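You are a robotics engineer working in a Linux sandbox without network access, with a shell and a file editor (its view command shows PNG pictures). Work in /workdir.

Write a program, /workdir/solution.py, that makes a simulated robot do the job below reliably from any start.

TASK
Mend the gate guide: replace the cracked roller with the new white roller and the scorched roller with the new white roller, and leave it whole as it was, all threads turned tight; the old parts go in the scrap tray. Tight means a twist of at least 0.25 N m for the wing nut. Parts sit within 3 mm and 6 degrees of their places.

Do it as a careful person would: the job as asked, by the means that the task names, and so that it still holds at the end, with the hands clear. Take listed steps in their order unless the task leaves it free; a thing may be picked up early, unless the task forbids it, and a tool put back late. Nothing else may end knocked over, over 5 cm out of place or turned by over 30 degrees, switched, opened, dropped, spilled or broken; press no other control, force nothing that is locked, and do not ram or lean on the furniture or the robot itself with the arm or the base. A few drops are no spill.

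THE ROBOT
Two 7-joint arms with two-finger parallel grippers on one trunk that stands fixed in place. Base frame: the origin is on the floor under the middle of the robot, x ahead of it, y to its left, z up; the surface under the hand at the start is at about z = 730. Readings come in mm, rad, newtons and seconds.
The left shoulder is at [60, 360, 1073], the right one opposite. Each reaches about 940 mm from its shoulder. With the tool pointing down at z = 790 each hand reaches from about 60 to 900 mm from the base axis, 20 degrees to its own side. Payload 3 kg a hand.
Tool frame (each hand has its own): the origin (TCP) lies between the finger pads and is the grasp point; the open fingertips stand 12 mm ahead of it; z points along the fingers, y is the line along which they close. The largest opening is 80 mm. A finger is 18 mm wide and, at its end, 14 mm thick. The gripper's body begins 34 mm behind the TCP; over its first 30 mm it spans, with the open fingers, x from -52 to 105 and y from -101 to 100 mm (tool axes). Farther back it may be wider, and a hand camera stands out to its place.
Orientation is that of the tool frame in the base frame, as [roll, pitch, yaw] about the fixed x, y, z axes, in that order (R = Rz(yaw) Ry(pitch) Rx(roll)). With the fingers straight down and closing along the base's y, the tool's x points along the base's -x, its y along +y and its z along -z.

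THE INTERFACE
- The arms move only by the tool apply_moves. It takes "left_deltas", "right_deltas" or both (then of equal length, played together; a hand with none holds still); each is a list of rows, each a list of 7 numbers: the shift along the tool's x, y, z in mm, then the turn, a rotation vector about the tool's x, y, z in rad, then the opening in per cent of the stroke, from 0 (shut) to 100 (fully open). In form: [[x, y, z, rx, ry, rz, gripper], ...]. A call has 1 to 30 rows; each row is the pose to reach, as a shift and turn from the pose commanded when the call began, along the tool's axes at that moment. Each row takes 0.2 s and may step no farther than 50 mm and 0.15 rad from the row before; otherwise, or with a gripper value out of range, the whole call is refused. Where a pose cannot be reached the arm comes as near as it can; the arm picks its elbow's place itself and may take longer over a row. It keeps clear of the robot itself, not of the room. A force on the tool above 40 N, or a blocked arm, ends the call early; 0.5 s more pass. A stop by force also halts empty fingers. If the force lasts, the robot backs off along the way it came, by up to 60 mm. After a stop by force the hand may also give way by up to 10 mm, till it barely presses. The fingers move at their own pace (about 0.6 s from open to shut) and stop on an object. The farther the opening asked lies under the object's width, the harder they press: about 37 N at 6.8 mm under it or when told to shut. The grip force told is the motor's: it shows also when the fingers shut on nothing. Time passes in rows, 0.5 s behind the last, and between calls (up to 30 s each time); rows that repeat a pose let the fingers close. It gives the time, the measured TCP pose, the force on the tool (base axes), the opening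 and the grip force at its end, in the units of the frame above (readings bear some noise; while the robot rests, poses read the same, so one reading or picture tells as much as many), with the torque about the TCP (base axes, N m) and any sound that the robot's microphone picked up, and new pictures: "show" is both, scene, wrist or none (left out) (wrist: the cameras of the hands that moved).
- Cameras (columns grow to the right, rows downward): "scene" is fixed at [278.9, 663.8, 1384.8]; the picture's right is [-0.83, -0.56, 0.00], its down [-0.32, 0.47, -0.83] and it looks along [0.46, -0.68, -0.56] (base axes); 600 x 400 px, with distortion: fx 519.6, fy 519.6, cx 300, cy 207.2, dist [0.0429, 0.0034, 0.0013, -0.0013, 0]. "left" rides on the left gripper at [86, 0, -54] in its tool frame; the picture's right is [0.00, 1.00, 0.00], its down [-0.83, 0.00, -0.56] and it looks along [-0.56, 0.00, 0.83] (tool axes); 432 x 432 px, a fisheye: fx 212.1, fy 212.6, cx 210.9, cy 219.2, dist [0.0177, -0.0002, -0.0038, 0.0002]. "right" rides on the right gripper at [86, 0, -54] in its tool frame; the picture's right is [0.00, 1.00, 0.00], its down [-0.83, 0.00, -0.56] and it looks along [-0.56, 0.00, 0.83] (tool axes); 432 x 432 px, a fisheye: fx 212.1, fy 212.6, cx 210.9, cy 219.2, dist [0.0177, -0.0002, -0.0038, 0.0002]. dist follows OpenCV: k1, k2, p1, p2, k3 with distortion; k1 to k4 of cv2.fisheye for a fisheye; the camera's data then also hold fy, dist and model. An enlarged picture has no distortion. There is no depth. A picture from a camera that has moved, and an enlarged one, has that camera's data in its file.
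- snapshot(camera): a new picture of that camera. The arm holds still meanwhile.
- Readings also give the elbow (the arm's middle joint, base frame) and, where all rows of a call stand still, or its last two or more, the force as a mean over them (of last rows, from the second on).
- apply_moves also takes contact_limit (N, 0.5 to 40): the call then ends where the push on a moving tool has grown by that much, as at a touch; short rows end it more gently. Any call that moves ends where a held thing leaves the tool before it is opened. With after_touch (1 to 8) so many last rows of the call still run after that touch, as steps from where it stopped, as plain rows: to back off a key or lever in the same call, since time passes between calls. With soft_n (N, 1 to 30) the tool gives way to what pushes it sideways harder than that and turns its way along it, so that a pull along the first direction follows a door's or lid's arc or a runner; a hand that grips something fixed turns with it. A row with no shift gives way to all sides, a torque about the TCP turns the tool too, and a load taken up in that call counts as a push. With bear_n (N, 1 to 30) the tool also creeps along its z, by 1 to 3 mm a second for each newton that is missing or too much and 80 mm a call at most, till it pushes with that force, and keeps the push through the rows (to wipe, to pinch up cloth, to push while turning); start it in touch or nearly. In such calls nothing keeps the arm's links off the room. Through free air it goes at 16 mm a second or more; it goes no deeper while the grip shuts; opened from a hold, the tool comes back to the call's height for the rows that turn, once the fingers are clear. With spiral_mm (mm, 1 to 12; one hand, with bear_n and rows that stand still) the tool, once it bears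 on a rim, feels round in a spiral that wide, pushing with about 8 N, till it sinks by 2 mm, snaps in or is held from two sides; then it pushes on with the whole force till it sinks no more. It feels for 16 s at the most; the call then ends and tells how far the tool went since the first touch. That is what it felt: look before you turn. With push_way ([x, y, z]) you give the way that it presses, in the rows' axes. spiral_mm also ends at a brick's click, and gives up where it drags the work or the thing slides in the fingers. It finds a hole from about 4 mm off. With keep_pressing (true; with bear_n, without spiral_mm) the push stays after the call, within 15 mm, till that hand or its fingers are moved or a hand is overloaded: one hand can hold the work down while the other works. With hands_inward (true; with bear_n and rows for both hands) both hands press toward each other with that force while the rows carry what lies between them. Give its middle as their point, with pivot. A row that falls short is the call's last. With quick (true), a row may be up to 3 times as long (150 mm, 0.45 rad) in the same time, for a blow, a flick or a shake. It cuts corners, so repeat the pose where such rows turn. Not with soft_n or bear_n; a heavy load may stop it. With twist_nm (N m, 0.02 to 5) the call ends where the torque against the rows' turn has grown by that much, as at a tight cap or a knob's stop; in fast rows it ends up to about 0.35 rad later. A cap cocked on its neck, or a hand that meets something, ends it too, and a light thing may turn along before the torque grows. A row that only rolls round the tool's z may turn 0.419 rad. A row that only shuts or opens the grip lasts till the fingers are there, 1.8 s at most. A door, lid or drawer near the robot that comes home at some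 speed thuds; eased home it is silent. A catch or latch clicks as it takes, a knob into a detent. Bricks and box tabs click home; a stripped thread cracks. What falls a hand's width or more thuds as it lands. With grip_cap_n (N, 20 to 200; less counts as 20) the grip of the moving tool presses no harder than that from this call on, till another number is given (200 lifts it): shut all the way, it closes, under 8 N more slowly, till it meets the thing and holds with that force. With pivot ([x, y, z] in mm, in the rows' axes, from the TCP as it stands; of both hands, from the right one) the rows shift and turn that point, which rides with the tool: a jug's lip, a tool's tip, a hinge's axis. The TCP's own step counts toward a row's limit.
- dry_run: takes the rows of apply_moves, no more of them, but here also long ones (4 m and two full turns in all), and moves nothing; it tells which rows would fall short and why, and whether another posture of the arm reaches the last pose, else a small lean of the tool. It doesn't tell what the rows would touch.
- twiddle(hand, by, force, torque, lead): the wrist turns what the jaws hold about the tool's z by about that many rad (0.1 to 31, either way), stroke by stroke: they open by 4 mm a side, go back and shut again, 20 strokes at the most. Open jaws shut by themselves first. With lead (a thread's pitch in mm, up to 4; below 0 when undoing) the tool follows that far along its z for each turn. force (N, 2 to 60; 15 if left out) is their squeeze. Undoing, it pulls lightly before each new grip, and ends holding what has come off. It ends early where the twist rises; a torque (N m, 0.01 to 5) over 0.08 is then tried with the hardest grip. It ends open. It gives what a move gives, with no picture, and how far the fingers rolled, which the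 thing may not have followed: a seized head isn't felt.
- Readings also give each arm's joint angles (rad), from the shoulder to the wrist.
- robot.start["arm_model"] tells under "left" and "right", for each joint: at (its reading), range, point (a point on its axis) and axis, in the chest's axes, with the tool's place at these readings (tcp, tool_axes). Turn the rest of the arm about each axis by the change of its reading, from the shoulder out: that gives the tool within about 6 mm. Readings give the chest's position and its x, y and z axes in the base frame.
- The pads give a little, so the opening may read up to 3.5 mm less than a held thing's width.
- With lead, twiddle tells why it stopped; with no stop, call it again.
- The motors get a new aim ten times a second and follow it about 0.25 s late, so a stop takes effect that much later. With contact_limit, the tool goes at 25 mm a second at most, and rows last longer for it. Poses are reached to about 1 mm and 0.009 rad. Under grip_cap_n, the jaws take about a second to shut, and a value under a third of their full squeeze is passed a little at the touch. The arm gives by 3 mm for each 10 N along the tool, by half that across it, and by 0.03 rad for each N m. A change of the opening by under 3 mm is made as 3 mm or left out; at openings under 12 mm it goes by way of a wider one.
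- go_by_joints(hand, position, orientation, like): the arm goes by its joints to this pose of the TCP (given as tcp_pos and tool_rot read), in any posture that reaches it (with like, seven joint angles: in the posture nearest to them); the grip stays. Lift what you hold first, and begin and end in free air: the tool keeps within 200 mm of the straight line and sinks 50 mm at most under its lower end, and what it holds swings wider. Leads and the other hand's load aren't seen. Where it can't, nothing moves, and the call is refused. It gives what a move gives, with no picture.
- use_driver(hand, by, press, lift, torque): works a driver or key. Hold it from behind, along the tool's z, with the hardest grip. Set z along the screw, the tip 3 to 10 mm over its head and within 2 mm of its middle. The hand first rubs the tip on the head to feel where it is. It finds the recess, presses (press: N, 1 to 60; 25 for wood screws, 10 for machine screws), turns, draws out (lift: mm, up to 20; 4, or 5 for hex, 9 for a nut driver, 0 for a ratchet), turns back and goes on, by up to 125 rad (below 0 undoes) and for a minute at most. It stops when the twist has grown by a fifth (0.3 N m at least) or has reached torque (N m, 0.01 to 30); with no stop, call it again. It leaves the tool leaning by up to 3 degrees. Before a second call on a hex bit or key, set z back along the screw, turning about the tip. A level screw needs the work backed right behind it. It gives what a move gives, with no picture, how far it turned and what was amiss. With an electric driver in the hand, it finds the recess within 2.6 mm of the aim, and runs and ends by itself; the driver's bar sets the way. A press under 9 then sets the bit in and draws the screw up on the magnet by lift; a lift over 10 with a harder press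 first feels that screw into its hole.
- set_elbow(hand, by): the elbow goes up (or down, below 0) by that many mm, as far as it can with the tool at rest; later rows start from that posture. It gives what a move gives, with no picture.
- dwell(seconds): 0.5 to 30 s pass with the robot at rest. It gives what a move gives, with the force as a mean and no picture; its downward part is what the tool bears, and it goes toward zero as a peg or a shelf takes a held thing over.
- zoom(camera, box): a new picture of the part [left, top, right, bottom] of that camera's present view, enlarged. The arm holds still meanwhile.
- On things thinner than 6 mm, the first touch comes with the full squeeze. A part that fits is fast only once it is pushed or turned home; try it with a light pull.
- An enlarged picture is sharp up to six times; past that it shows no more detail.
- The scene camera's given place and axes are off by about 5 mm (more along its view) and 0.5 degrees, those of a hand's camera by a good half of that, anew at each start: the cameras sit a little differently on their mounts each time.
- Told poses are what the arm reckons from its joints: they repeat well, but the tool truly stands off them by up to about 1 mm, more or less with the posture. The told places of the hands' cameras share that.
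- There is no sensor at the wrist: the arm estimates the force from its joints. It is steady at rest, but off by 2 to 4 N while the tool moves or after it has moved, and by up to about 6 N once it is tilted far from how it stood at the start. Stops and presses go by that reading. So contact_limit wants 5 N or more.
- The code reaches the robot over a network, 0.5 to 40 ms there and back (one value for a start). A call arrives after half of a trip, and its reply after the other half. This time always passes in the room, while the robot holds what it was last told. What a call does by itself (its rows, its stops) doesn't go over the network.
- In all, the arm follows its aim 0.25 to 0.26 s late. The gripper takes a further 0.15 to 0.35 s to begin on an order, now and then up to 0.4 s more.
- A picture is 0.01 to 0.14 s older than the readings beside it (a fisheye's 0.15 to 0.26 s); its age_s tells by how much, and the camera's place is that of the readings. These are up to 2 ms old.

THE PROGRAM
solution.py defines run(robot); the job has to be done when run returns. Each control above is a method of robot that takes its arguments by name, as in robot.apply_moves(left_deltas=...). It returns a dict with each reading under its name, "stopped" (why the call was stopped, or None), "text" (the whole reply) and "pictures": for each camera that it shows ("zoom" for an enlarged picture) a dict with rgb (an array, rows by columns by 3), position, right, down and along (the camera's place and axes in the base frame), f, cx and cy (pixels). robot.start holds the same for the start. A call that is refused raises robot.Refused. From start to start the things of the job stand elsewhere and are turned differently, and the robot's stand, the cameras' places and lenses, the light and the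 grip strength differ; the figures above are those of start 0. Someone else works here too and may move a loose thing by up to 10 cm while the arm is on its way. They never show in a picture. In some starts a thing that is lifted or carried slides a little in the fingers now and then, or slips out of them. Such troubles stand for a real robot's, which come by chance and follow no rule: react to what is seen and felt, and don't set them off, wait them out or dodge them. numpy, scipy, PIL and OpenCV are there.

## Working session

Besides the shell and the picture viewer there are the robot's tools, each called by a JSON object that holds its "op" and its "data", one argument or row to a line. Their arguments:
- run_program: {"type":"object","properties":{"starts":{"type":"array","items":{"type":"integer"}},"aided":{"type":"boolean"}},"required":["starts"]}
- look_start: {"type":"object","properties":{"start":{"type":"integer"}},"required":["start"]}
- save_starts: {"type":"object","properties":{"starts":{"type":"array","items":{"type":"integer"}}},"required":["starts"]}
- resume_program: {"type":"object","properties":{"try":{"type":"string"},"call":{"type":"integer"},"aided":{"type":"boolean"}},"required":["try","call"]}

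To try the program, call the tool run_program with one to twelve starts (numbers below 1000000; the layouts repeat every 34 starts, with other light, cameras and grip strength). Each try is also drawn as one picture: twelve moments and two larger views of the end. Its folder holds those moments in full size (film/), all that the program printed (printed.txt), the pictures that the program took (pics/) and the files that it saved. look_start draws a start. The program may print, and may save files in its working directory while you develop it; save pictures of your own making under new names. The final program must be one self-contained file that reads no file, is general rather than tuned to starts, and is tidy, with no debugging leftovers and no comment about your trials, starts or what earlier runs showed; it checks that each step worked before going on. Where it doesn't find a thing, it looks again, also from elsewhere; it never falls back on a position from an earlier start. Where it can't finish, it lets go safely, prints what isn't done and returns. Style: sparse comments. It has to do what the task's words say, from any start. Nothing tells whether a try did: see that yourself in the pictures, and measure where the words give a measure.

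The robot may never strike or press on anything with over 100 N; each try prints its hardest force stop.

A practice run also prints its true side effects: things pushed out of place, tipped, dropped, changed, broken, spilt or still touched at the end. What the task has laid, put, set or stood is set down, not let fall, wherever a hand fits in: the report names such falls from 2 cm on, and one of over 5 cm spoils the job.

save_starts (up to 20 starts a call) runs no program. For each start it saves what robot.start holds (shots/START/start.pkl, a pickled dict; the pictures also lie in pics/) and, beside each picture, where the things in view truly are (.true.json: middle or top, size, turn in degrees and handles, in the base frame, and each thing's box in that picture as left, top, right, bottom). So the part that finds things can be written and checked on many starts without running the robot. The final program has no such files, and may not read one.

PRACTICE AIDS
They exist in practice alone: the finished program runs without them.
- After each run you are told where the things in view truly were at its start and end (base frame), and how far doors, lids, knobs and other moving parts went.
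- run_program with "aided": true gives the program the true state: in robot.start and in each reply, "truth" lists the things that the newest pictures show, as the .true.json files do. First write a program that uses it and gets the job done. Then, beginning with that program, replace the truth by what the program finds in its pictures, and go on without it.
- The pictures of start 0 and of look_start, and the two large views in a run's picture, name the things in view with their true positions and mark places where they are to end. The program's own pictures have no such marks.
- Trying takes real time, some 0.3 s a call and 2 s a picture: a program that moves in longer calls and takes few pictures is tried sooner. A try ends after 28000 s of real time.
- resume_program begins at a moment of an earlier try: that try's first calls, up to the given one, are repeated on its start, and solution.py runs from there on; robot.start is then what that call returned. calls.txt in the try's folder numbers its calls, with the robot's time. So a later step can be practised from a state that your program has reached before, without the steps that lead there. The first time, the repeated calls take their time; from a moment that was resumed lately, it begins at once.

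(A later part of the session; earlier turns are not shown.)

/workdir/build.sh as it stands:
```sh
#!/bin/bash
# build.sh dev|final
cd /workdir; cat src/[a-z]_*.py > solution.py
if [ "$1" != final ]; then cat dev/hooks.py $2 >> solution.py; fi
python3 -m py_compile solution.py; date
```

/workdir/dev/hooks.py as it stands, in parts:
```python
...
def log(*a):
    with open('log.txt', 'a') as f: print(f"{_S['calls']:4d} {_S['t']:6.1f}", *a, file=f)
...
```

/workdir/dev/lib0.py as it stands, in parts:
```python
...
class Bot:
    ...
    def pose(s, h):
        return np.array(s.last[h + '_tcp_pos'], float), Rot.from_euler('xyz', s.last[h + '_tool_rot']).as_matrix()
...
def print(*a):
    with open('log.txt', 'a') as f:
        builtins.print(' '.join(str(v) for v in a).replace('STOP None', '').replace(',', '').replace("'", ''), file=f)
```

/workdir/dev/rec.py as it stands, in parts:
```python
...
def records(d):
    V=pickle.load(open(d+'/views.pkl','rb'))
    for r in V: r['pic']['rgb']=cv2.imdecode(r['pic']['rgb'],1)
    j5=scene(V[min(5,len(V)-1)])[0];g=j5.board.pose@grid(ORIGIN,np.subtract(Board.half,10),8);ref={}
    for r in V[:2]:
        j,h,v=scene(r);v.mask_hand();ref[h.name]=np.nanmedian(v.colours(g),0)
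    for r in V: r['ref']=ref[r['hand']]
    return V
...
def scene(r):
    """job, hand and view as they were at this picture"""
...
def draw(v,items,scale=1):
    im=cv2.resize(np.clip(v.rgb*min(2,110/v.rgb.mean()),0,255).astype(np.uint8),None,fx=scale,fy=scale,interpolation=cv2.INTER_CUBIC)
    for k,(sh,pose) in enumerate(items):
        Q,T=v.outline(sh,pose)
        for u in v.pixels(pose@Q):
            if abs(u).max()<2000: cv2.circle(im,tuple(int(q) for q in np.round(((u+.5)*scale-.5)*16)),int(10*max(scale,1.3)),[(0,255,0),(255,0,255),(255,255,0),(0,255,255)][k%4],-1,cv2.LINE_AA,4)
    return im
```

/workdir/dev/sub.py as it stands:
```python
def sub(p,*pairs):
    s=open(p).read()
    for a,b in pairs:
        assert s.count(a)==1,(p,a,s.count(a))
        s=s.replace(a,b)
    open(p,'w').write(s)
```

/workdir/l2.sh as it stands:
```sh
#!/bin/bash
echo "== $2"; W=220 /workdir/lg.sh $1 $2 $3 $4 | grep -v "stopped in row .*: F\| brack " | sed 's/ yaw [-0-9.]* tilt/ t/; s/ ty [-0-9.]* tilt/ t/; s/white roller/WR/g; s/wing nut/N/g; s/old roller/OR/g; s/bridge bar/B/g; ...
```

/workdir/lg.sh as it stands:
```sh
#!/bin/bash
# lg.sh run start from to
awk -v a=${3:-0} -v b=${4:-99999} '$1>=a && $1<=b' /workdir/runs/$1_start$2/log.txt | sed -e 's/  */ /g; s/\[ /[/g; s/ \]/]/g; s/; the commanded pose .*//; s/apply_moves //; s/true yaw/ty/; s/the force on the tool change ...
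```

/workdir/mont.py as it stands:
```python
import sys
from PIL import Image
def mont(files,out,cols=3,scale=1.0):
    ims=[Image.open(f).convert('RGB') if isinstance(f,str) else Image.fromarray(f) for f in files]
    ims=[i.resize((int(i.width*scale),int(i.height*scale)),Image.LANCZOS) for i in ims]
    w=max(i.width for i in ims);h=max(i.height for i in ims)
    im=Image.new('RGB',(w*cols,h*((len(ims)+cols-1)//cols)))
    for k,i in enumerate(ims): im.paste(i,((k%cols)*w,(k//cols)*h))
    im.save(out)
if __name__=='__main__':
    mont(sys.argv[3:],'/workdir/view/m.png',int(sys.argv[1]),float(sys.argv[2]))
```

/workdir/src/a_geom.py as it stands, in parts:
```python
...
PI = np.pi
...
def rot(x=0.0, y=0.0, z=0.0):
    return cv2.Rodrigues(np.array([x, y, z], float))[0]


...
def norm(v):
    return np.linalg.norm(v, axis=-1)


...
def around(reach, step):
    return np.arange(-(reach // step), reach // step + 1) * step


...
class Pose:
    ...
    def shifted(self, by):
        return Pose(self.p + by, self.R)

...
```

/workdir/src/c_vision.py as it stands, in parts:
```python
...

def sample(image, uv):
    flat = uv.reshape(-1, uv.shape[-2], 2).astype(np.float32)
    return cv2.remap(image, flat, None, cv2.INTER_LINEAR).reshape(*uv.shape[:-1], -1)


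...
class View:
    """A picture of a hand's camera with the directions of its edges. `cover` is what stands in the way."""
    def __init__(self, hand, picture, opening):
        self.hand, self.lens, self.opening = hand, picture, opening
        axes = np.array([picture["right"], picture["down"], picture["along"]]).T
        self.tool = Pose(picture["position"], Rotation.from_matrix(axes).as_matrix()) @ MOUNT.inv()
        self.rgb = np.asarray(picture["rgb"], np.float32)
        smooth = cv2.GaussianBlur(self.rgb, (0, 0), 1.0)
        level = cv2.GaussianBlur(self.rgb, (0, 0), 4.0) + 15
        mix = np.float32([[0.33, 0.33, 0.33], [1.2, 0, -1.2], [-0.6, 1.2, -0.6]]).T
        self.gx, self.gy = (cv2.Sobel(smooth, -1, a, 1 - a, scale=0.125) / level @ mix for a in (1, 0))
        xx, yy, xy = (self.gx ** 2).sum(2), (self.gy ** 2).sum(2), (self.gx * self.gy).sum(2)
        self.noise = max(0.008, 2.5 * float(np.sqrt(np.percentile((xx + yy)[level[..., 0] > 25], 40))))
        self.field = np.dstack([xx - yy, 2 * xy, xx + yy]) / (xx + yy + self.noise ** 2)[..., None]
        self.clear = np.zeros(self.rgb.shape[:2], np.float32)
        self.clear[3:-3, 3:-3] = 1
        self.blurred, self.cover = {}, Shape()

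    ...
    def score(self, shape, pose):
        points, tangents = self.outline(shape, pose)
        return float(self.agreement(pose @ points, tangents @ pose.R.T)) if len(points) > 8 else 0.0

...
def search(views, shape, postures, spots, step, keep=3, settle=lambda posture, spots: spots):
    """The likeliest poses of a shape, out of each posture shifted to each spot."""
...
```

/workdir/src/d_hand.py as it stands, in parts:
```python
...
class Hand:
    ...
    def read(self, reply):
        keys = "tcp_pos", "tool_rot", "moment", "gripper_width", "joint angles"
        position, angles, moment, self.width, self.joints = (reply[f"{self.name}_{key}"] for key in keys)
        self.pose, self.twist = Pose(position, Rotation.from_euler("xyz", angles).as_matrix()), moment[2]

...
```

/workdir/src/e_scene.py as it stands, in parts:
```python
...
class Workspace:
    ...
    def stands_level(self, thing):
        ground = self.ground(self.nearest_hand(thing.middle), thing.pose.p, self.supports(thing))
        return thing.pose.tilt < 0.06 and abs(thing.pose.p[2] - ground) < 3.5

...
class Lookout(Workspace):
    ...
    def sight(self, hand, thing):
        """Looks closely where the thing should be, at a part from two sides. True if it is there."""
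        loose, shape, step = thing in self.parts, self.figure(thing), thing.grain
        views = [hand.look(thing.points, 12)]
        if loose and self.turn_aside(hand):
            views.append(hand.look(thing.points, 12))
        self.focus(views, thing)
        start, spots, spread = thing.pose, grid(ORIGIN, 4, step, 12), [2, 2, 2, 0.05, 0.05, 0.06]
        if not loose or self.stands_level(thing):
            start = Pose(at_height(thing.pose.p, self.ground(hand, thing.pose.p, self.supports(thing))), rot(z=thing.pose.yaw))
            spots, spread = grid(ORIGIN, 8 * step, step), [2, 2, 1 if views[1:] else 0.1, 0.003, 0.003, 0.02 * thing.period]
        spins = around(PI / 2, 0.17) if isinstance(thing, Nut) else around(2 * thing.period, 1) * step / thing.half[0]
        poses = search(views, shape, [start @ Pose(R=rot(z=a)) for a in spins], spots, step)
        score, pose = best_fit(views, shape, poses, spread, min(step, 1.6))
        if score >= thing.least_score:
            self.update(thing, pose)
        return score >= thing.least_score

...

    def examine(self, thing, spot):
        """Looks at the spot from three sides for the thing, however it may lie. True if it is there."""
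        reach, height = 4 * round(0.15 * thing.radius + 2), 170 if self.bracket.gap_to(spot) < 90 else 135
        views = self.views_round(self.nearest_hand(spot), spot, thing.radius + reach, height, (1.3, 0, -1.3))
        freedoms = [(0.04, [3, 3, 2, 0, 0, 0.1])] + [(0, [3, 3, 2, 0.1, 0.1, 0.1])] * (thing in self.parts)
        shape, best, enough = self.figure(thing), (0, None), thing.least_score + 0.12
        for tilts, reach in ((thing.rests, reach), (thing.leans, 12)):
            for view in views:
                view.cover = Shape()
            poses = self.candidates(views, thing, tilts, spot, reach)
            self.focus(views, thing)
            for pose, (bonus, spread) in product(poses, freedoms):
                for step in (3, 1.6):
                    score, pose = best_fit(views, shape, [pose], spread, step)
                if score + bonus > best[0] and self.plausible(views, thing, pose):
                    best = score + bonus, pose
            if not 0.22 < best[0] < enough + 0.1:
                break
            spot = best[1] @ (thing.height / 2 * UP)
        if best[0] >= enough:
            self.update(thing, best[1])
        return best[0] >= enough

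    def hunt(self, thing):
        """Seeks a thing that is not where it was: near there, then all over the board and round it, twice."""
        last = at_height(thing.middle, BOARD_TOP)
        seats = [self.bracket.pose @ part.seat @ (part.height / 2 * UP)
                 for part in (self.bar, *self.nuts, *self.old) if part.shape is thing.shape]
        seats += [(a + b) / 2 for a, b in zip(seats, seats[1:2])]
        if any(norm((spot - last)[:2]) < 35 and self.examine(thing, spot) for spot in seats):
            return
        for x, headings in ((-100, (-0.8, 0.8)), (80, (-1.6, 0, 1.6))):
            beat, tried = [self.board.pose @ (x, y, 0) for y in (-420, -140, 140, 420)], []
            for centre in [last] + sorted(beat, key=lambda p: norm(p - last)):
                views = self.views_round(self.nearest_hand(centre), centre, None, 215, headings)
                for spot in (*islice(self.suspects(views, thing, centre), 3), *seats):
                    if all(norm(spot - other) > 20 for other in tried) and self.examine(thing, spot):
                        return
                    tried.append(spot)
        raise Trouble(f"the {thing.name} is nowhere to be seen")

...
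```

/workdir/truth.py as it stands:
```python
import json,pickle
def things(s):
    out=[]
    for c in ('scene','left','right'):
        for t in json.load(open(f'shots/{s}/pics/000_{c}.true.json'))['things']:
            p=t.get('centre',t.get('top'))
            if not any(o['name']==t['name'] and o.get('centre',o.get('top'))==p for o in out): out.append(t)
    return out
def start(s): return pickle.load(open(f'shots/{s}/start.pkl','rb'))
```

```bash
cd /workdir && python3 dev/show.py 031_start237 82 83 84 85 86 93 94 91; grep -h " sight .*wing nut" runs/029_*/log.txt runs/03*/log.txt | awk '{print $7}' | sort -n | awk '{a[NR]=$1} END{print NR; for(i=1;i<=25;i++) printf "%s ",a[i]; print a[int(NR/2)]}'; cat dev/show.py dev/t_ex.py
```

```text
520
0.00 0.05 0.37 0.53 0.55 0.55 0.55 0.56 0.56 0.56 0.57 0.57 0.57 0.57 0.57 0.58 0.58 0.58 0.58 0.58 0.58 0.58 0.58 0.58 0.59 0.68
exec(open('/workdir/dev/rec.py').read())
V=records(f'runs/{sys.argv[1]}');ims=[]
for k in sys.argv[2:]:
    j,h,v=scene(V[int(k)]);im=cv2.resize(draw(v,[]),(360,360),interpolation=cv2.INTER_AREA);cv2.putText(im,k,(5,20),0,.7,(255,255,0),2);ims.append(im)
while len(ims)>5 and len(ims)%5: ims.append(ims[0]*0)
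cv2.imwrite('view/m.png',np.vstack([np.hstack(ims[i:i+5]) for i in range(0,len(ims),5)])[...,::-1])
exec(open('/workdir/dev/rec.py').read())
import re
# usage: t_ex.py 'runs/glob' [pos|neg] [limit]
mode=sys.argv[2];lim=int(sys.argv[3]) if len(sys.argv)>3 else 99
_bf=best_fit
for d in sorted(glob.glob(sys.argv[1])):
    V=None;n=0;seen=set()
    for l in open(d+'/log.txt'):
        m=re.search(r'examine v(\d+) (\w+) \[([^\]]*)\] (.*)',l)
        if not m: continue
        k=int(m.group(1));spot=np.array(m.group(3).split(),float);t=eval(m.group(4))
        V=V or records(d)
        j,h,v=scene(V[k]);th=j.things[V[k]['part']]
        there=bool(t) and norm((spot-t[0])[:2])<th.radius*.6+8 and th.name!='x' and all(norm(o.middle-t[0])>8 for o in j.things if o is not th and type(o) is type(th))
        key=(th.name,*np.round(spot/15).astype(int),*(t[0] if t and there else ()))
        if there!=(mode=='pos') or key in seen or n>=lim: continue
        seen.add(key);n+=1
        vs=[View(h,V[q]['pic'],V[q]['width']) for q in (k-2,k-1,k) if 'examine' in V[q]['who'] and (q>k-2 or int(d[5:8])>26)]
        for v in vs: v.mask_hand()
        j.views_round=lambda *a:vs;t0=time.process_time();S=[0]
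        pl=j.plausible
        def plaus(views,thing,pose):
            r=pl(views,thing,pose)
            if r: S.append(np.mean([v.score(j.figure(th),pose) for v in vs]))
            return r
        j.plausible=plaus
        r=j.examine(th,spot+np.random.uniform(-2,2,3))
        print(d[5:],k,th.name,m.group(2),'->',r,f'{max(S):.2f}',*((th.middle-t[0],round(np.degrees(th.pose.tilt)),t[1]) if r and t else ()),f'{time.process_time()-t0:.0f}s',flush=True)
```

View /workdir/view/m.png

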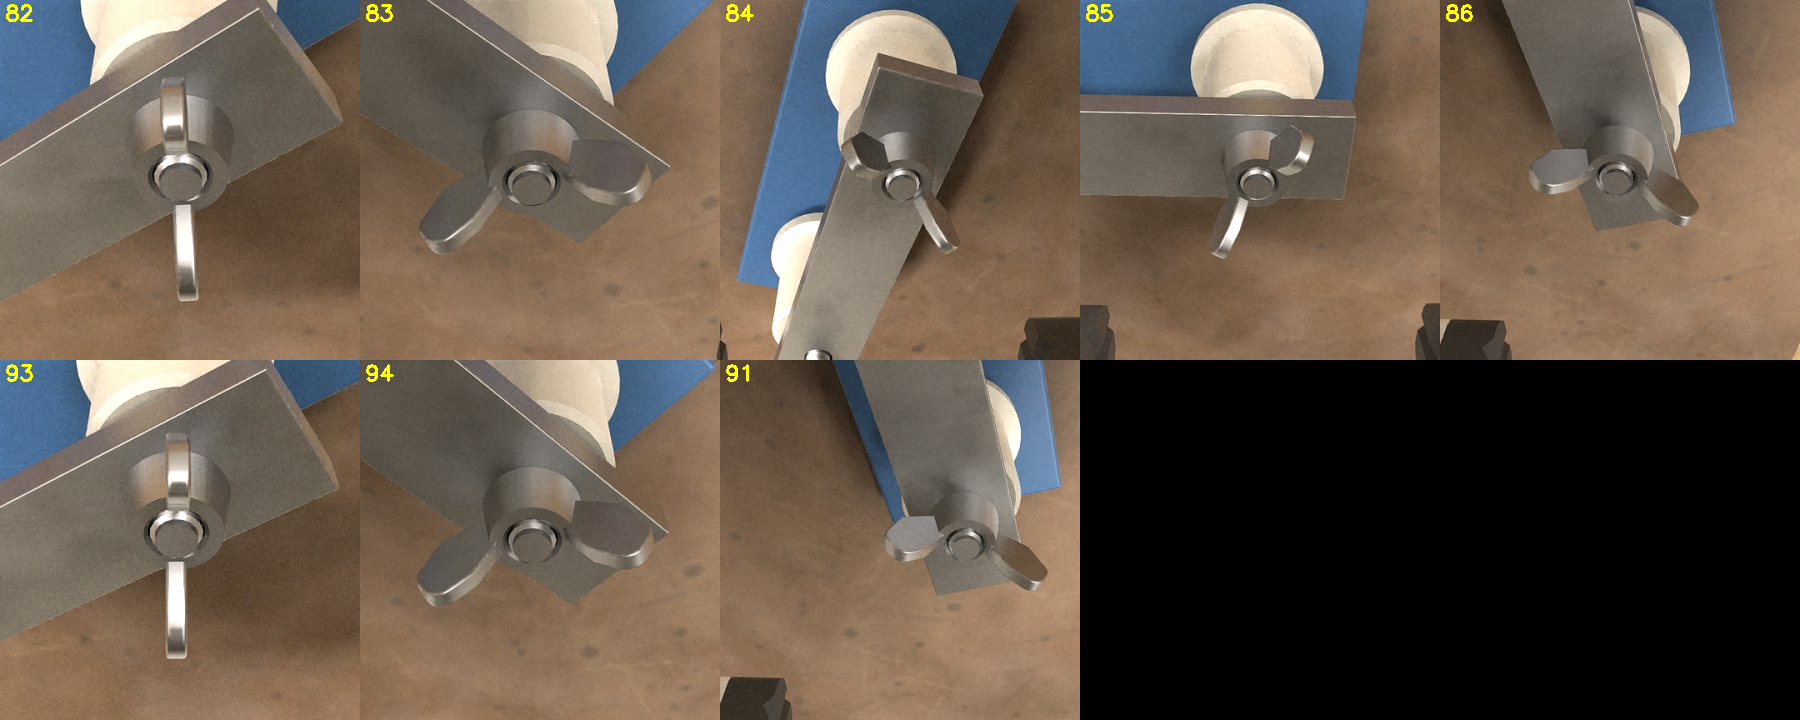

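```bash
cd /workdir && cat > dev/t_n.py <<'E'
exec(open('/workdir/dev/rec.py').read())
V=records('runs/031_start237');ims=[]
_bf=best_fit
def best_fit(views,shape,poses,spread,step):
    for p in poses:
        s,q=_bf(views,shape,[p],spread,step);s2,q2=_bf(views,shape,[q],spread,step)
        own=[_bf([v],shape,[q2],[.5,.5,.5,0,0,0],1)[0] for v in views]
        print('  ',p.p,round(np.degrees(p.yaw)),'->',q.p,round(np.degrees(q.yaw)),round(np.degrees(q.tilt),1),f'{s:.2f} again {s2:.2f}',q2.p,np.round([v.score(shape,q2) for v in views],2).tolist(),np.round(own,2).tolist())
    r=_bf(views,shape,poses,spread,step)
    for v in views: ims.append(cv2.resize(draw(v,[(shape,r[1])]),(450,450)))
    return r
for k in (83,94):
    j,h,v=scene(V[k]);th=j.things[V[k]['part']];vs=[View(h,V[q]['pic'],V[q]['width']) for q in (k-1,k)];it=iter(vs)
    h.look=lambda *a:next(it);j.turn_aside=lambda h:True
    print(k,th.pose.p,vs[0].rgb.shape,vs[0].noise,j.sight(h,th))
cv2.imwrite('view/m.png',np.hstack(ims)[...,::-1])
E
python3 dev/t_n.py
```

```text
   [652.4 -98.1 833.3] -4 -> [652.5 -96.4 832.4] -4 3.8 0.35 again 0.49 [652.7 -96.1 831.7] [0.39, 0.59] [0.4, 0.58]
   [654.4 -94.1 829.3] -13 -> [654.6 -94.8 829.9] -15 5.3 0.37 again 0.38 [654.8 -94.8 829.9] [0.26, 0.49] [0.27, 0.48]
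   [652.4 -96.1 831.3] 6 -> [652.8 -96.3 831.9] 4 2.5 0.30 again 0.30 [652.8 -96.3 832. ] [0.24, 0.36] [0.24, 0.36]
83 [652.4 -96.1 831.3] (432, 432, 3) 0.03295436501502991 False
   [653.  -95.9 831.4] -8 -> [653.  -95.9 831.2] -9 0.4 0.53 again 0.53 [653.  -95.9 831.2] [0.47, 0.59] [0.47, 0.59]
   [653.  -95.9 831.4] 1 -> [653.1 -95.9 831. ] 1 0.6 0.24 again 0.22 [653.3 -95.6 830.8] [0.16, 0.29] [0.14, 0.32]
   [653.  -93.9 829.4] -18 -> [653.7 -93.7 829.3] -14 2.9 0.30 again 0.37 [654.6 -94.6 829.7] [0.2, 0.54] [0.2, 0.54]
94 [653.  -95.9 831.4] (432, 432, 3) 0.03471850883215666 True
```

View /workdir/view/m.png

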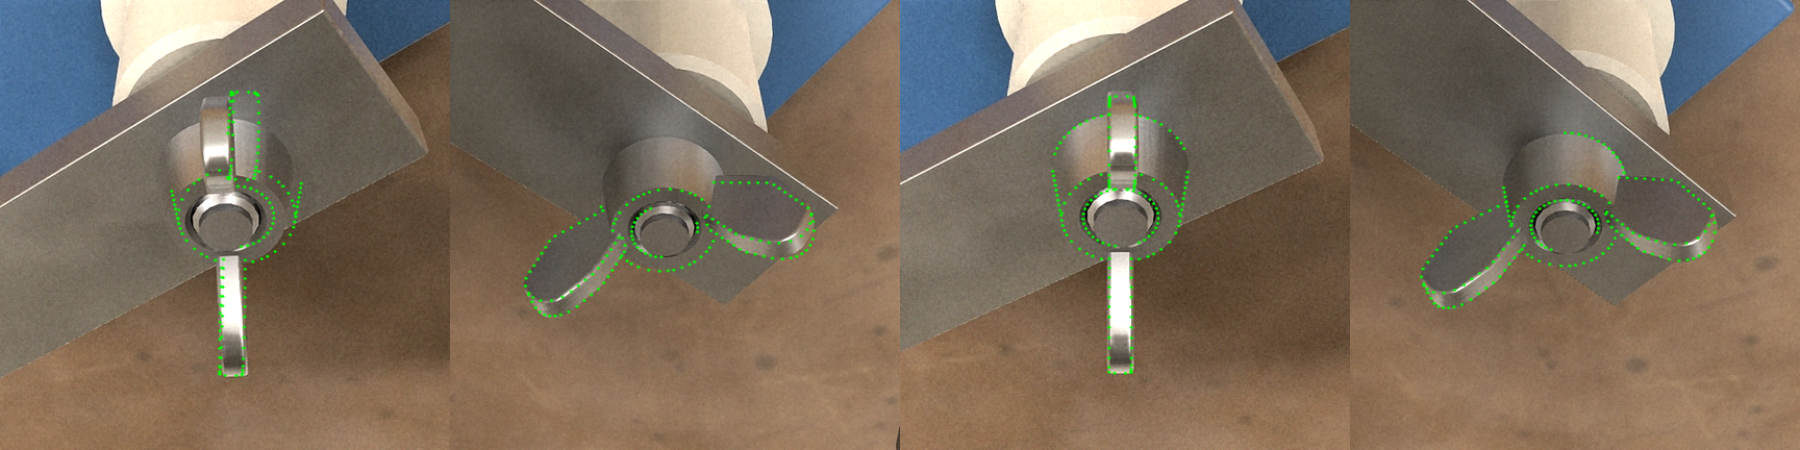

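```bash
cd /workdir && python3 - <<'E'
exec(open('dev/sub.py').read())
sub('src/e_scene.py',("around(PI / 2, 0.17) if","around(PI / 2, 0.087) if"))
sub('src/c_vision.py',("smooth = cv2.GaussianBlur(self.rgb, (0, 0), 1.0)","smooth = cv2.GaussianBlur(self.rgb, (0, 0), max(1.0, picture[\"f\"] / SMOOTH))"),("def sample(image","SMOOTH = 1e9\n\n\ndef sample(image"))
E
cat > dev/t_sm.py <<'E'
exec(open('/workdir/dev/rec.py').read())
import re
from multiprocessing import Pool
_bf=best_fit;S={}
def best_fit(*a):
    r=_bf(*a);S['r']=r;return r
SM=(1e9,600,430)
def one(d):
    global SMOOTH
    V=records(d);out=[];rng=np.random.default_rng(0)
    for l in open(d+'/log.txt'):
        m=re.search(r' sight v(\d+) \w+ (\w+) (\S+) (\w+)',l)
        if not m or m.group(4) in('scrap','bracket','bridge') or (m.group(2)=='True' and rng.random()<.6 and float(m.group(3))>.6): continue
        k=int(m.group(1));sh=rot(z=rng.uniform(0,7))[:,0]*(14 if m.group(4)=='wing' else 20);row=[]
        for SMOOTH in SM:
          for neg in(0,1):
            j,h,v=scene(V[k]);th=j.things[V[k]['part']]
            vs=[View(h,V[q]['pic'],V[q]['width']) for q in (k-1,k) if V[q]['part']==V[k]['part'] and 'sight' in V[q]['who'] and V[k]['call']-V[q]['call']<4];it=iter(vs)
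            h.look=lambda *a:next(it);j.turn_aside=lambda h:len(vs)>1
            if neg: th.pose=pos.shifted(sh*(1.9 if j.stands_level(th) else 1))
            j.sight(h,th);s,p=S['r']
            if not neg: pos=p
            row.append(s if not neg or norm(p.p-pos.p)>4 else np.nan)
        out.append((m.group(4),m.group(2),v.lens['f'],row))
    return out
R=sum(Pool(2).map(one,sorted(sum((glob.glob(a) for a in sys.argv[1:]),[]))),[])
np.set_printoptions(precision=2)
for n in('wing','white','old'):
    A=np.array([r[3] for r in R if r[0]==n and r[1]=='True']);print(n,len(A),np.percentile([r[2] for r in R if r[0]==n],[0,50,100]))
    for i,s in enumerate(SM): print('  ',s,'pos',np.percentile(A[:,2*i],[0,2,10,50]),'neg',np.nanpercentile(A[:,2*i+1],[50,90,98,100]))
for r in R:
    if r[1]=='False': print(r[0],np.array(r[3][::2]))
E
time python3 dev/t_sm.py 'runs/029_*' 'runs/03[01]_*'
```

```text
Still running in the background as job /tmp/bash_jobs.1000/cef6763583c2 (pid 8404).
```

```bash
cat /tmp/bash_jobs.1000/cef6763583c2/std{out,err}
```

```text
wing 321 [ 726.6  812.2 1258.1]
   1000000000.0 pos [0.5  0.57 0.6  0.67] neg [0.18 0.25 0.32 0.4 ]
   600 pos [0.54 0.6  0.63 0.69] neg [0.19 0.27 0.33 0.41]
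   430 pos [0.56 0.6  0.63 0.69] neg [0.2  0.27 0.32 0.39]
white 81 [ 625.8   742.35 1247.2 ]
   1000000000.0 pos [0.74 0.74 0.78 0.83] neg [0.12 0.19 0.24 0.28]
   600 pos [0.75 0.76 0.78 0.84] neg [0.12 0.2  0.26 0.28]
   430 pos [0.78 0.79 0.82 0.87] neg [0.14 0.22 0.3  0.32]
old 91 [ 634.1  780.3 1253.8]
   1000000000.0 pos [0.58 0.72 0.77 0.84] neg [0.11 0.22 0.3  0.33]
   600 pos [0.61 0.74 0.79 0.86] neg [0.12 0.25 0.3  0.33]
   430 pos [0.69 0.77 0.83 0.88] neg [0.13 0.26 0.32 0.36]
white [0.05 0.04 0.04]
white [0.06 0.06 0.07]
white [0.11 0.14 0.15]
wing [0.04 0.05 0.06]
old [0.18 0.23 0.23]
white [0.01 0.01 0.01]
wing [0. 0. 0.]
white [0.08 0.09 0.06]
white [0.01 0.04 0.04]
old [0.18 0.18 0.19]
white [0.02 0.02 0.04]
wing [0.55 0.58 0.57]

real	16m28.971s
user	29m52.649s
sys	0m5.519s
```

```bash
cd /workdir && python3 - <<'E'
exec(open('dev/sub.py').read())
sub('src/c_vision.py',("/ SMOOTH","/ 480"),("SMOOTH = 1e9\n\n\n",""))
E
sed -n 1,10p src/c_vision.py
(timeout 560 python3 dev/t_ex.py 'runs/0[23][0189]_start[0-9][0-9][0-9]' pos > /tmp/p1.txt; timeout 400 python3 dev/t_ex.py 'runs/028_*' pos 5 >> /tmp/p1.txt) & timeout 540 python3 dev/t_ex.py 'runs/028_*' neg 4 > /tmp/n1.txt; cat /tmp/p1.txt /tmp/n1.txt
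```

```text
# ---------------------------------------------------------------- pictures

MOUNT = Pose([86.1, 0, -54.1], np.array([[0, 1, 0], [-0.82645, 0, -0.56301], [-0.56301, 0, 0.82645]]).T)


def sample(image, uv):
    flat = uv.reshape(-1, uv.shape[-2], 2).astype(np.float32)
    return cv2.remap(image, flat, None, cv2.INTER_LINEAR).reshape(*uv.shape[:-1], -1)

028_start0 22 wing nut True -> True 0.74 [-0.1 -0.1  0.4] 0 0 7s
028_start0 74 bracket True -> True 0.64 [-0.5  0.1  0.9] 0 0 10s
028_start0 88 bridge bar True -> True 0.93 [-0.2 -0.1  1.5] 0 0 16s
028_start1 31 wing nut True -> True 0.68 [-1.8 -0.2  1.8] 120 120 4s
028_start1 41 wing nut True -> True 0.71 [-1.4  0.2  0.6] 120 120 4s
028_start12 22 wing nut False -> False 0.28 15s
028_start12 25 wing nut False -> False 0.00 5s
028_start12 78 white roller False -> False 0.00 4s
028_start17 79 white roller False -> False 0.00 4s
028_start17 84 white roller True -> True 0.67 [-2.1 -0.8  1.2] 90 91 4s
028_start33 92 old roller True -> True 0.73 [1.3 0.  1.1] 98 98 5sTraceback (most recent call last):
  File "/workdir/dev/t_ex.py", line 8, in <module>
    for l in open(d+'/log.txt'):
             ~~~~^^^^^^^^^^^^^^
FileNotFoundError: [Errno 2] No such file or directory: 'runs/021_start100/log.txt'
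```

```bash
cd /workdir && (timeout 500 python3 dev/t_ex.py 'runs/0*_start2[0-9][0-9]' pos > /tmp/p2.txt &  timeout 500 python3 dev/t_ex.py 'runs/02[5-7]_*' neg 5 > /tmp/n1.txt; wait); cat /tmp/p1.txt | tail -n +6; cat /tmp/p2.txt /tmp/n1.txt
```

```text
028_start1 51 wing nut True -> True 0.79 [0.6 0.2 1.1] 0 0 4s
028_start1 82 old roller True -> True 0.73 [-1.5  0.6  0.7] 0 0 4s
028_start1 90 scrap tray True -> True 0.89 [-1.   1.2  0. ] 0 0 4s
028_start11 31 wing nut True -> True 0.76 [-0.9  0.6  1.7] 0 0 5s
028_start11 48 old roller True -> True 0.87 [-0.1  0.9  1.1] 0 0 4s
028_start11 137 scrap tray True -> True 0.85 [0.1 2.6 0.1] 0 0 5s
028_start12 28 wing nut True -> True 0.63 [-0.3  0.3  0.6] 0 0 21s
028_start12 58 scrap tray True -> True 0.81 [0.3 1.4 0.4] 0 0 4s
028_start12 70 white roller True -> True 0.87 [0.5 0.4 2. ] 0 0 4s
028_start12 83 white roller True -> True 0.86 [0.1 0.3 1.5] 98 98 4s
028_start17 37 bridge bar True -> True 0.90 [-1.2 -0.6  1.7] 0 0 18s
028_start17 73 bracket True -> True 0.75 [-0.6 -0.6  0.5] 0 0 7s
028_start21 22 wing nut True -> True 0.64 [0.3 0.5 0.4] 0 0 5s
029_start209 48 white roller True -> True 0.91 [ 0.  -0.9  1.6] 0 0 3s
029_start212 48 white roller True -> True 0.91 [-1.7  1.2  1. ] 0 0 3s
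029_start212 74 white roller True -> True 0.92 [-1.3  1.   1.4] 0 0 3s
029_start215 90 wing nut True -> True 0.77 [ 0.1 -1.1  0.6] 0 0 4s
030_start208 43 old roller True -> True 0.85 [0.1 0.5 1.8] 0 0 4s
030_start216 48 white roller True -> True 0.89 [-0.3 -0.   1.2] 0 0 3s
030_start223 99 wing nut True -> True 0.66 [-0.1  0.7  1.2] 0 0 5s
031_start223 50 white roller True -> True 0.86 [-0.3 -0.   2.1] 0 0 3s
031_start229 48 white roller True -> True 0.92 [-0.5 -0.   2.2] 0 0 3s
031_start234 78 bridge bar True -> True 0.92 [0.9 0.5 1.4] 0 0 14s
031_start235 42 old roller True -> True 0.88 [-0.3  1.4  0.9] 0 0 3s
031_start236 63 white roller True -> True 0.85 [0.7 0.9 1.7] 0 0 3s
031_start237 86 wing nut False -> True 0.54 [ 0.  -0.1 -0.5] 0 0 23s
031_start237 91 wing nut True -> True 0.58 [-0.2 -0.2 -0.6] 0 0 21sTraceback (most recent call last):
  File "/workdir/dev/t_ex.py", line 8, in <module>
    for l in open(d+'/log.txt'):
             ~~~~^^^^^^^^^^^^^^
FileNotFoundError: [Errno 2] No such file or directory: 'runs/026_start30/log.txt'
```

```bash
cd /workdir && python3 - <<'E'
exec(open('dev/sub.py').read())
sub('src/e_scene.py',("def examine(self, thing, spot):","def examine(self, thing, spot, strictness=0.12):"),("thing.least_score + 0.12","thing.least_score + strictness"),
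("for x, headings in ((-100, (-0.8, 0.8)), (80, (-1.6, 0, 1.6))):","for x, headings, strictness in ((-100, (-0.8, 0.8), 0.12), (80, (-1.6, 0, 1.6), 0.05)):"),
("for other in tried) and self.examine(thing, spot):","for other in tried) and self.examine(thing, spot, strictness):"))
E
awk 'length>124 {print FILENAME": "FNR": "length}' src/*.py; ./build.sh dev dev/x_both.py
```

```text
src/b_shapes.py: 28: 129
src/c_vision.py: 53: 134
src/c_vision.py: 54: 130
src/d_hand.py: 81: 127
src/d_hand.py: 130: 133
src/e_scene.py: 103: 132
src/e_scene.py: 117: 127
src/e_scene.py: 237: 125
src/e_scene.py: 274: 136
src/e_scene.py: 279: 130
src/e_scene.py: 283: 130
src/e_scene.py: 303: 127
src/e_scene.py: 349: 127
src/e_scene.py: 409: 125
src/f_job.py: 204: 126
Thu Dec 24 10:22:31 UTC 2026
```

{"op": "run_program", "data": {
  "starts": [55,38,71,45,60,66,53,47],
  "aided": true
}}

```text
start 55: the program ran to its end; ended at 364 s after 162 calls; force stops 0; side effects: none; picture: runs/032_start55/film.png
truly, at the start (base frame, mm): guide bracket middle [789.0, 88.0, 794.0], turned -80.0 degrees; white roller middle [678.0, -83.0, 768.0], turned 62.0 degrees; white roller middle [846.0, -223.0, 768.0], turned 39.0 degrees; bridge bar middle [789.0, 88.0, 827.0], turned -80.0 degrees; wing nut middle [780.0, 139.0, 844.0], turned -80.0 degrees; wing nut middle [798.0, 37.0, 844.0], turned -80.0 degrees; cracked roller middle [780.0, 139.0, 794.0], turned -80.0 degrees; scorched roller middle [798.0, 37.0, 794.0], turned -80.0 degrees; scrap tray top [783.0, 330.0, 746.0], turned -89.0 degrees; scrap tray middle [783.0, 330.0, 756.0], turned -89.0 degrees
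truly, at the end (base frame, mm): guide bracket middle [789.0, 88.0, 794.0], turned -80.0 degrees; white roller middle [678.0, -83.0, 768.0], turned 62.0 degrees; white roller middle [846.0, -223.0, 768.0], turned 39.0 degrees; bridge bar middle [789.0, 88.0, 827.0], turned -80.0 degrees; wing nut middle [664.0, 79.0, 754.0], turned -25.0 degrees; wing nut middle [667.0, 14.0, 754.0], turned -30.0 degrees; cracked roller middle [780.0, 139.0, 794.0], turned -80.0 degrees; scorched roller middle [798.0, 37.0, 794.0], turned -80.0 degrees; scrap tray top [783.0, 330.0, 746.0], turned -89.0 degrees; brown job board middle [706.0, 59.0, 736.0], turned -89.0 degrees; cloth middle [552.0, -511.0, 741.0], its own corners [[579.0, -551.0, 731.0], [613.0, -452.0, 731.0], [476.0, -430.0, 731.0], [487.0, -571.0, 733.0]], 54% lying open; scrap tray middle [783.0, 330.0, 756.0], turned -89.0 degrees; leaflet middle [1028.0, 60.0, 863.0], turned -90.0 degrees
injected drop
CRASH

start 38: the program ran to its end; ended at 591 s after 282 calls; force stops 0; side effects: none; picture: runs/032_start38/film.png
truly, at the start (base frame, mm): guide bracket middle [677.0, -145.0, 794.0], turned -72.0 degrees; white roller middle [878.0, -131.0, 768.0], turned -19.0 degrees; white roller middle [876.0, -259.0, 768.0], turned 122.0 degrees; bridge bar middle [677.0, -145.0, 827.0], turned -72.0 degrees; wing nut middle [661.0, -96.0, 844.0], turned -72.0 degrees; wing nut middle [693.0, -195.0, 844.0], turned -72.0 degrees; cracked roller middle [661.0, -96.0, 794.0], turned -72.0 degrees; scorched roller middle [693.0, -195.0, 794.0], turned -72.0 degrees; scrap tray top [792.0, 342.0, 746.0], turned -90.0 degrees; brown job board middle [712.0, 72.0, 736.0], turned -90.0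 degrees; scrap tray middle [792.0, 342.0, 756.0], turned -90.0 degrees; cloth middle [552.0, -511.0, 741.0], its own corners [[579.0, -551.0, 731.0], [613.0, -452.0, 731.0], [476.0, -430.0, 731.0], [487.0, -571.0, 733.0]], 54% lying open
truly, at the end (base frame, mm): guide bracket middle [677.0, -146.0, 794.0], turned -72.0 degrees; white roller middle [661.0, -97.0, 794.0], turned -18.0 degrees; white roller middle [1110.0, -349.0, 753.0], turned 21.0 degrees; bridge bar middle [693.0, 55.0, 747.0], turned -27.0 degrees; wing nut middle [551.0, -164.0, 754.0], turned -159.0 degrees; wing nut middle [589.0, -284.0, 754.0], turned 8.0 degrees; cracked roller middle [793.0, 382.0, 772.0], turned -31.0 degrees; scorched roller middle [790.0, 302.0, 772.0], turned 26.0 degrees; scrap tray top [792.0, 342.0, 746.0], turned -90.0 degrees; cloth middle [552.0, -511.0, 741.0], its own corners [[579.0, -551.0, 731.0], [613.0, -452.0, 731.0], [476.0, -430.0, 731.0], [487.0, -571.0, 733.0]], 54% lying open; scrap tray middle [792.0, 342.0, 756.0], turned -90.0 degrees
injected drop
CRASH

start 71: the program ran to its end; ended at 211 s after 95 calls; force stops 0; side effects: none; picture: runs/032_start71/film.png
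truly, at the start (base frame, mm): guide bracket middle [788.0, -59.0, 794.0], turned -37.0 degrees; white roller middle [813.0, -271.0, 768.0], turned 69.0 degrees; white roller middle [802.0, -455.0, 768.0], turned 91.0 degrees; bridge bar middle [788.0, -59.0, 827.0], turned -37.0 degrees; wing nut middle [747.0, -27.0, 844.0], turned -37.0 degrees; wing nut middle [830.0, -90.0, 844.0], turned -37.0 degrees; cracked roller middle [747.0, -27.0, 794.0], turned -37.0 degrees; scorched roller middle [830.0, -90.0, 794.0], turned -37.0 degrees; scrap tray top [831.0, 177.0, 746.0], turned -92.0 degrees; scrap tray middle [831.0, 177.0, 756.0], turned -92.0 degrees
truly, at the end (base frame, mm): guide bracket middle [789.0, -59.0, 794.0], turned -37.0 degrees; white roller middle [813.0, -271.0, 768.0], turned 69.0 degrees; white roller middle [802.0, -455.0, 768.0], turned 91.0 degrees; bridge bar middle [789.0, -59.0, 827.0], turned -37.0 degrees; wing nut middle [747.0, -27.0, 853.0], turned 30.0 degrees; wing nut middle [830.0, -90.0, 844.0], turned -37.0 degrees; cracked roller middle [747.0, -27.0, 794.0], turned -37.0 degrees; scorched roller middle [830.0, -90.0, 794.0], turned -37.0 degrees; scrap tray top [831.0, 177.0, 746.0], turned -92.0 degrees; brown job board middle [741.0, -90.0, 736.0], turned -92.0 degrees; scrap tray middle [831.0, 177.0, 756.0], turned -92.0 degrees; leaflet middle [1073.0, -128.0, 863.0], turned -91.0 degrees
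injected drop
CRASH

start 45: the program ran to its end; ended at 1014 s after 512 calls; force stops 0; side effects: none; picture: runs/032_start45/film.png
truly, at the start (base frame, mm): guide bracket middle [743.0, -23.0, 794.0], turned -73.0 degrees; white roller middle [874.0, 112.0, 768.0], turned -163.0 degrees; white roller middle [940.0, -253.0, 768.0], turned 147.0 degrees; bridge bar middle [743.0, -23.0, 827.0], turned -73.0 degrees; wing nut middle [727.0, 26.0, 844.0], turned -73.0 degrees; wing nut middle [758.0, -73.0, 844.0], turned -73.0 degrees; cracked roller middle [727.0, 26.0, 794.0], turned -73.0 degrees; scorched roller middle [758.0, -73.0, 794.0], turned -73.0 degrees; scrap tray top [855.0, 338.0, 746.0], turned -87.0 degrees; cloth middle [652.0, -461.0, 741.0], its own corners [[679.0, -501.0, 731.0], [713.0, -402.0, 731.0], [576.0, -380.0, 731.0], [587.0, -521.0, 733.0]], 54% lying open
truly, at the end (base frame, mm): guide bracket middle [742.0, -24.0, 794.0], turned -73.0 degrees; white roller middle [727.0, 26.0, 794.0], turned -178.0 degrees; white roller middle [757.0, -75.0, 794.0], turned 122.0 degrees; bridge bar middle [742.0, -25.0, 827.0], turned -73.0 degrees; wing nut middle [727.0, 26.0, 844.0], turned -57.0 degrees; wing nut middle [757.0, -74.0, 844.0], turned -13.0 degrees; cracked roller middle [840.0, 379.0, 772.0], turned -43.0 degrees; scorched roller middle [856.0, 297.0, 772.0], turned -95.0 degrees; scrap tray top [855.0, 338.0, 746.0], turned -87.0 degrees; scrap tray middle [855.0, 338.0, 756.0], turned -87.0 degrees; cloth middle [652.0, -461.0, 741.0], its own corners [[679.0, -501.0, 731.0], [713.0, -402.0, 731.0], [576.0, -380.0, 731.0], [587.0, -521.0, 733.0]], 54% lying open; brown job board middle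 [790.0, 64.0, 736.0], turned -87.0 degrees; leaflet middle [1128.0, 110.0, 863.0], turned -90.0 degrees
CRASH

start 60: the program ran to its end; ended at 221 s after 95 calls; force stops 0; side effects: none; picture: runs/032_start60/film.png
truly, at the start (base frame, mm): guide bracket middle [687.0, -31.0, 794.0], turned -70.0 degrees; white roller middle [813.0, -132.0, 768.0], turned -60.0 degrees; white roller middle [742.0, -372.0, 768.0], turned 89.0 degrees; bridge bar middle [687.0, -31.0, 827.0], turned -70.0 degrees; wing nut middle [669.0, 17.0, 844.0], turned -70.0 degrees; wing nut middle [705.0, -80.0, 844.0], turned -70.0 degrees; cracked roller middle [669.0, 17.0, 794.0], turned -70.0 degrees; scorched roller middle [705.0, -80.0, 794.0], turned -70.0 degrees; scrap tray top [786.0, 226.0, 746.0], turned -90.0 degrees; brown job board middle [705.0, -44.0, 736.0], turned -90.0 degrees; scrap tray middle [786.0, 226.0, 756.0], turned -90.0 degrees
truly, at the end (base frame, mm): guide bracket middle [687.0, -31.0, 794.0], turned -70.0 degrees; white roller middle [813.0, -132.0, 768.0], turned -60.0 degrees; white roller middle [742.0, -372.0, 768.0], turned 89.0 degrees; bridge bar middle [687.0, -31.0, 827.0], turned -70.0 degrees; wing nut middle [599.0, 1.0, 754.0], turned 147.0 degrees; wing nut middle [705.0, -80.0, 844.0], turned -70.0 degrees; cracked roller middle [669.0, 18.0, 794.0], turned -70.0 degrees; scorched roller middle [705.0, -80.0, 794.0], turned -70.0 degrees; scrap tray top [786.0, 226.0, 746.0], turned -90.0 degrees; brown job board middle [705.0, -44.0, 736.0], turned -90.0 degrees; cloth middle [552.0, -611.0, 741.0], its own corners [[579.0, -651.0, 731.0], [613.0, -552.0, 731.0], [476.0, -530.0, 731.0], [487.0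, -671.0, 733.0]], 54% lying open; scrap tray middle [786.0, 226.0, 756.0], turned -90.0 degrees; leaflet middle [1025.0, -49.0, 863.0], turned -92.0 degrees
the wing nut slipped out of the fingers
CRASH

start 66: the program ran to its end; ended at 364 s after 163 calls; force stops 0; side effects: none; picture: runs/032_start66/film.png
truly, at the start (base frame, mm): guide bracket middle [683.0, -3.0, 794.0], turned -138.0 degrees; white roller middle [837.0, -116.0, 768.0], turned -84.0 degrees; white roller middle [885.0, -315.0, 768.0], turned 106.0 degrees; bridge bar middle [683.0, -3.0, 827.0], turned -138.0 degrees; wing nut middle [722.0, 31.0, 844.0], turned -138.0 degrees; wing nut middle [644.0, -38.0, 844.0], turned -138.0 degrees; cracked roller middle [722.0, 31.0, 794.0], turned -138.0 degrees; scorched roller middle [644.0, -38.0, 794.0], turned -138.0 degrees; scrap tray top [782.0, 274.0, 746.0], turned -89.0 degrees; scrap tray middle [782.0, 274.0, 756.0], turned -89.0 degrees
truly, at the end (base frame, mm): guide bracket middle [683.0, -3.0, 794.0], turned -138.0 degrees; white roller middle [837.0, -116.0, 768.0], turned -84.0 degrees; white roller middle [885.0, -315.0, 768.0], turned 106.0 degrees; bridge bar middle [684.0, -3.0, 827.0], turned -138.0 degrees; wing nut middle [627.0, 118.0, 754.0], turned 157.0 degrees; wing nut middle [559.0, -74.0, 754.0], turned -5.0 degrees; cracked roller middle [722.0, 32.0, 794.0], turned -138.0 degrees; scorched roller middle [645.0, -38.0, 794.0], turned -138.0 degrees; scrap tray top [782.0, 274.0, 746.0], turned -89.0 degrees; brown job board middle [706.0, 3.0, 736.0], turned -89.0 degrees; scrap tray middle [782.0, 274.0, 756.0], turned -89.0 degrees
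injected drop
CRASH

start 53: the program ran to its end; ended at 223 s after 97 calls; force stops 0; side effects: none; picture: runs/032_start53/film.png
truly, at the start (base frame, mm): guide bracket middle [674.0, -10.0, 794.0], turned -58.0 degrees; white roller middle [863.0, -182.0, 768.0], turned -102.0 degrees; white roller middle [775.0, -229.0, 768.0], turned -37.0 degrees; bridge bar middle [674.0, -10.0, 827.0], turned -58.0 degrees; wing nut middle [646.0, 34.0, 844.0], turned -58.0 degrees; wing nut middle [702.0, -54.0, 844.0], turned -58.0 degrees; cracked roller middle [646.0, 34.0, 794.0], turned -58.0 degrees; scorched roller middle [702.0, -54.0, 794.0], turned -58.0 degrees; scrap tray top [787.0, 271.0, 746.0], turned -91.0 degrees; brown job board middle [702.0, 2.0, 736.0], turned -91.0 degrees; scrap tray middle [787.0, 271.0, 756.0], turned -91.0 degrees
truly, at the end (base frame, mm): guide bracket middle [674.0, -10.0, 794.0], turned -58.0 degrees; white roller middle [863.0, -182.0, 768.0], turned -102.0 degrees; white roller middle [775.0, -229.0, 768.0], turned -37.0 degrees; bridge bar middle [674.0, -10.0, 827.0], turned -58.0 degrees; wing nut middle [598.0, 2.0, 754.0], turned -21.0 degrees; wing nut middle [702.0, -54.0, 844.0], turned -58.0 degrees; cracked roller middle [646.0, 34.0, 794.0], turned -58.0 degrees; scorched roller middle [702.0, -54.0, 794.0], turned -58.0 degrees; scrap tray top [787.0, 271.0, 746.0], turned -91.0 degrees; brown job board middle [702.0, 2.0, 736.0], turned -91.0 degrees; cloth middle [552.0, -561.0, 741.0], its own corners [[579.0, -601.0, 731.0], [613.0, -502.0, 731.0], [476.0, -480.0, 731.0], [487.0, -621.0, 733.0]], 54% lying open; scrap tray middle [787.0, 271.0, 756.0], turned -91.0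 degrees; leaflet middle [1028.0, 10.0, 863.0], turned -90.0 degrees
injected drop
CRASH

start 47: the program ran to its end; ended at 220 s after 96 calls; force stops 0; side effects: none; picture: runs/032_start47/film.png
truly, at the start (base frame, mm): guide bracket middle [699.0, -67.0, 794.0], turned -129.0 degrees; white roller middle [873.0, 123.0, 768.0], turned -130.0 degrees; white roller middle [906.0, -184.0, 768.0], turned -139.0 degrees; bridge bar middle [699.0, -67.0, 827.0], turned -129.0 degrees; wing nut middle [732.0, -26.0, 844.0], turned -129.0 degrees; wing nut middle [667.0, -107.0, 844.0], turned -129.0 degrees; cracked roller middle [732.0, -26.0, 794.0], turned -129.0 degrees; scorched roller middle [667.0, -107.0, 794.0], turned -129.0 degrees; scrap tray top [843.0, 330.0, 746.0], turned -90.0 degrees; brown job board middle [763.0, 60.0, 736.0], turned -90.0 degrees
truly, at the end (base frame, mm): guide bracket middle [700.0, -67.0, 794.0], turned -129.0 degrees; white roller middle [873.0, 123.0, 768.0], turned -130.0 degrees; white roller middle [906.0, -184.0, 768.0], turned -139.0 degrees; bridge bar middle [700.0, -67.0, 827.0], turned -129.0 degrees; wing nut middle [680.0, 22.0, 754.0], turned -168.0 degrees; wing nut middle [667.0, -107.0, 844.0], turned -129.0 degrees; cracked roller middle [732.0, -27.0, 794.0], turned -129.0 degrees; scorched roller middle [667.0, -107.0, 794.0], turned -129.0 degrees; scrap tray top [843.0, 330.0, 746.0], turned -90.0 degrees; brown job board middle [763.0, 60.0, 736.0], turned -90.0 degrees; cloth middle [602.0, -511.0, 741.0], its own corners [[629.0, -551.0, 731.0], [663.0, -452.0, 731.0], [526.0, -430.0, 731.0], [537.0, -571.0, 733.0]], 54% lying open; scrap tray middle [843.0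, 330.0, 756.0], turned -90.0 degrees; leaflet middle [1078.0, 60.0, 863.0], turned -90.0 degrees
injected drop
CRASH
```

```bash
cd /workdir && for d in runs/032_*; do grep -B3 "Error" $d/log.txt | tail -4 | cut -c1-150 | tr '\n' '|'; echo; done | sort | uniq -c; ./l2.sh 032 38 255 285 | cut -c1-200 | head -12
```

```text
      8   File "solution.py", line 1552, in g|    if after: after(r, *a, **k)|              ~~~~~^^^^^^^^^^^^|TypeError: <lambda>() takes 4 positional arguments but 5 were given|
== 38
255 lower short 0.0 off [-0.5 -0.5 0.] w 61.8 s678 None
257 DROP - white_roller [710.4 -201. 891.5] on bracket [65.4 17.4 148.5]
266 sight v61 right False 0.16 WR [693.6 -197.2 768.2] t 0.1 | ERR [32.6 -100.2 -25.8] t 0
266 HUNT WR cpu 43
272 examine v64 False [693.5 -197.1 794.6] [[661.0, -97.0, 794.0], 0]
276 station v66 [693.6 -197.2 742.]
282 CRASH Traceback (most recent call last):
282 END cpu 57
```

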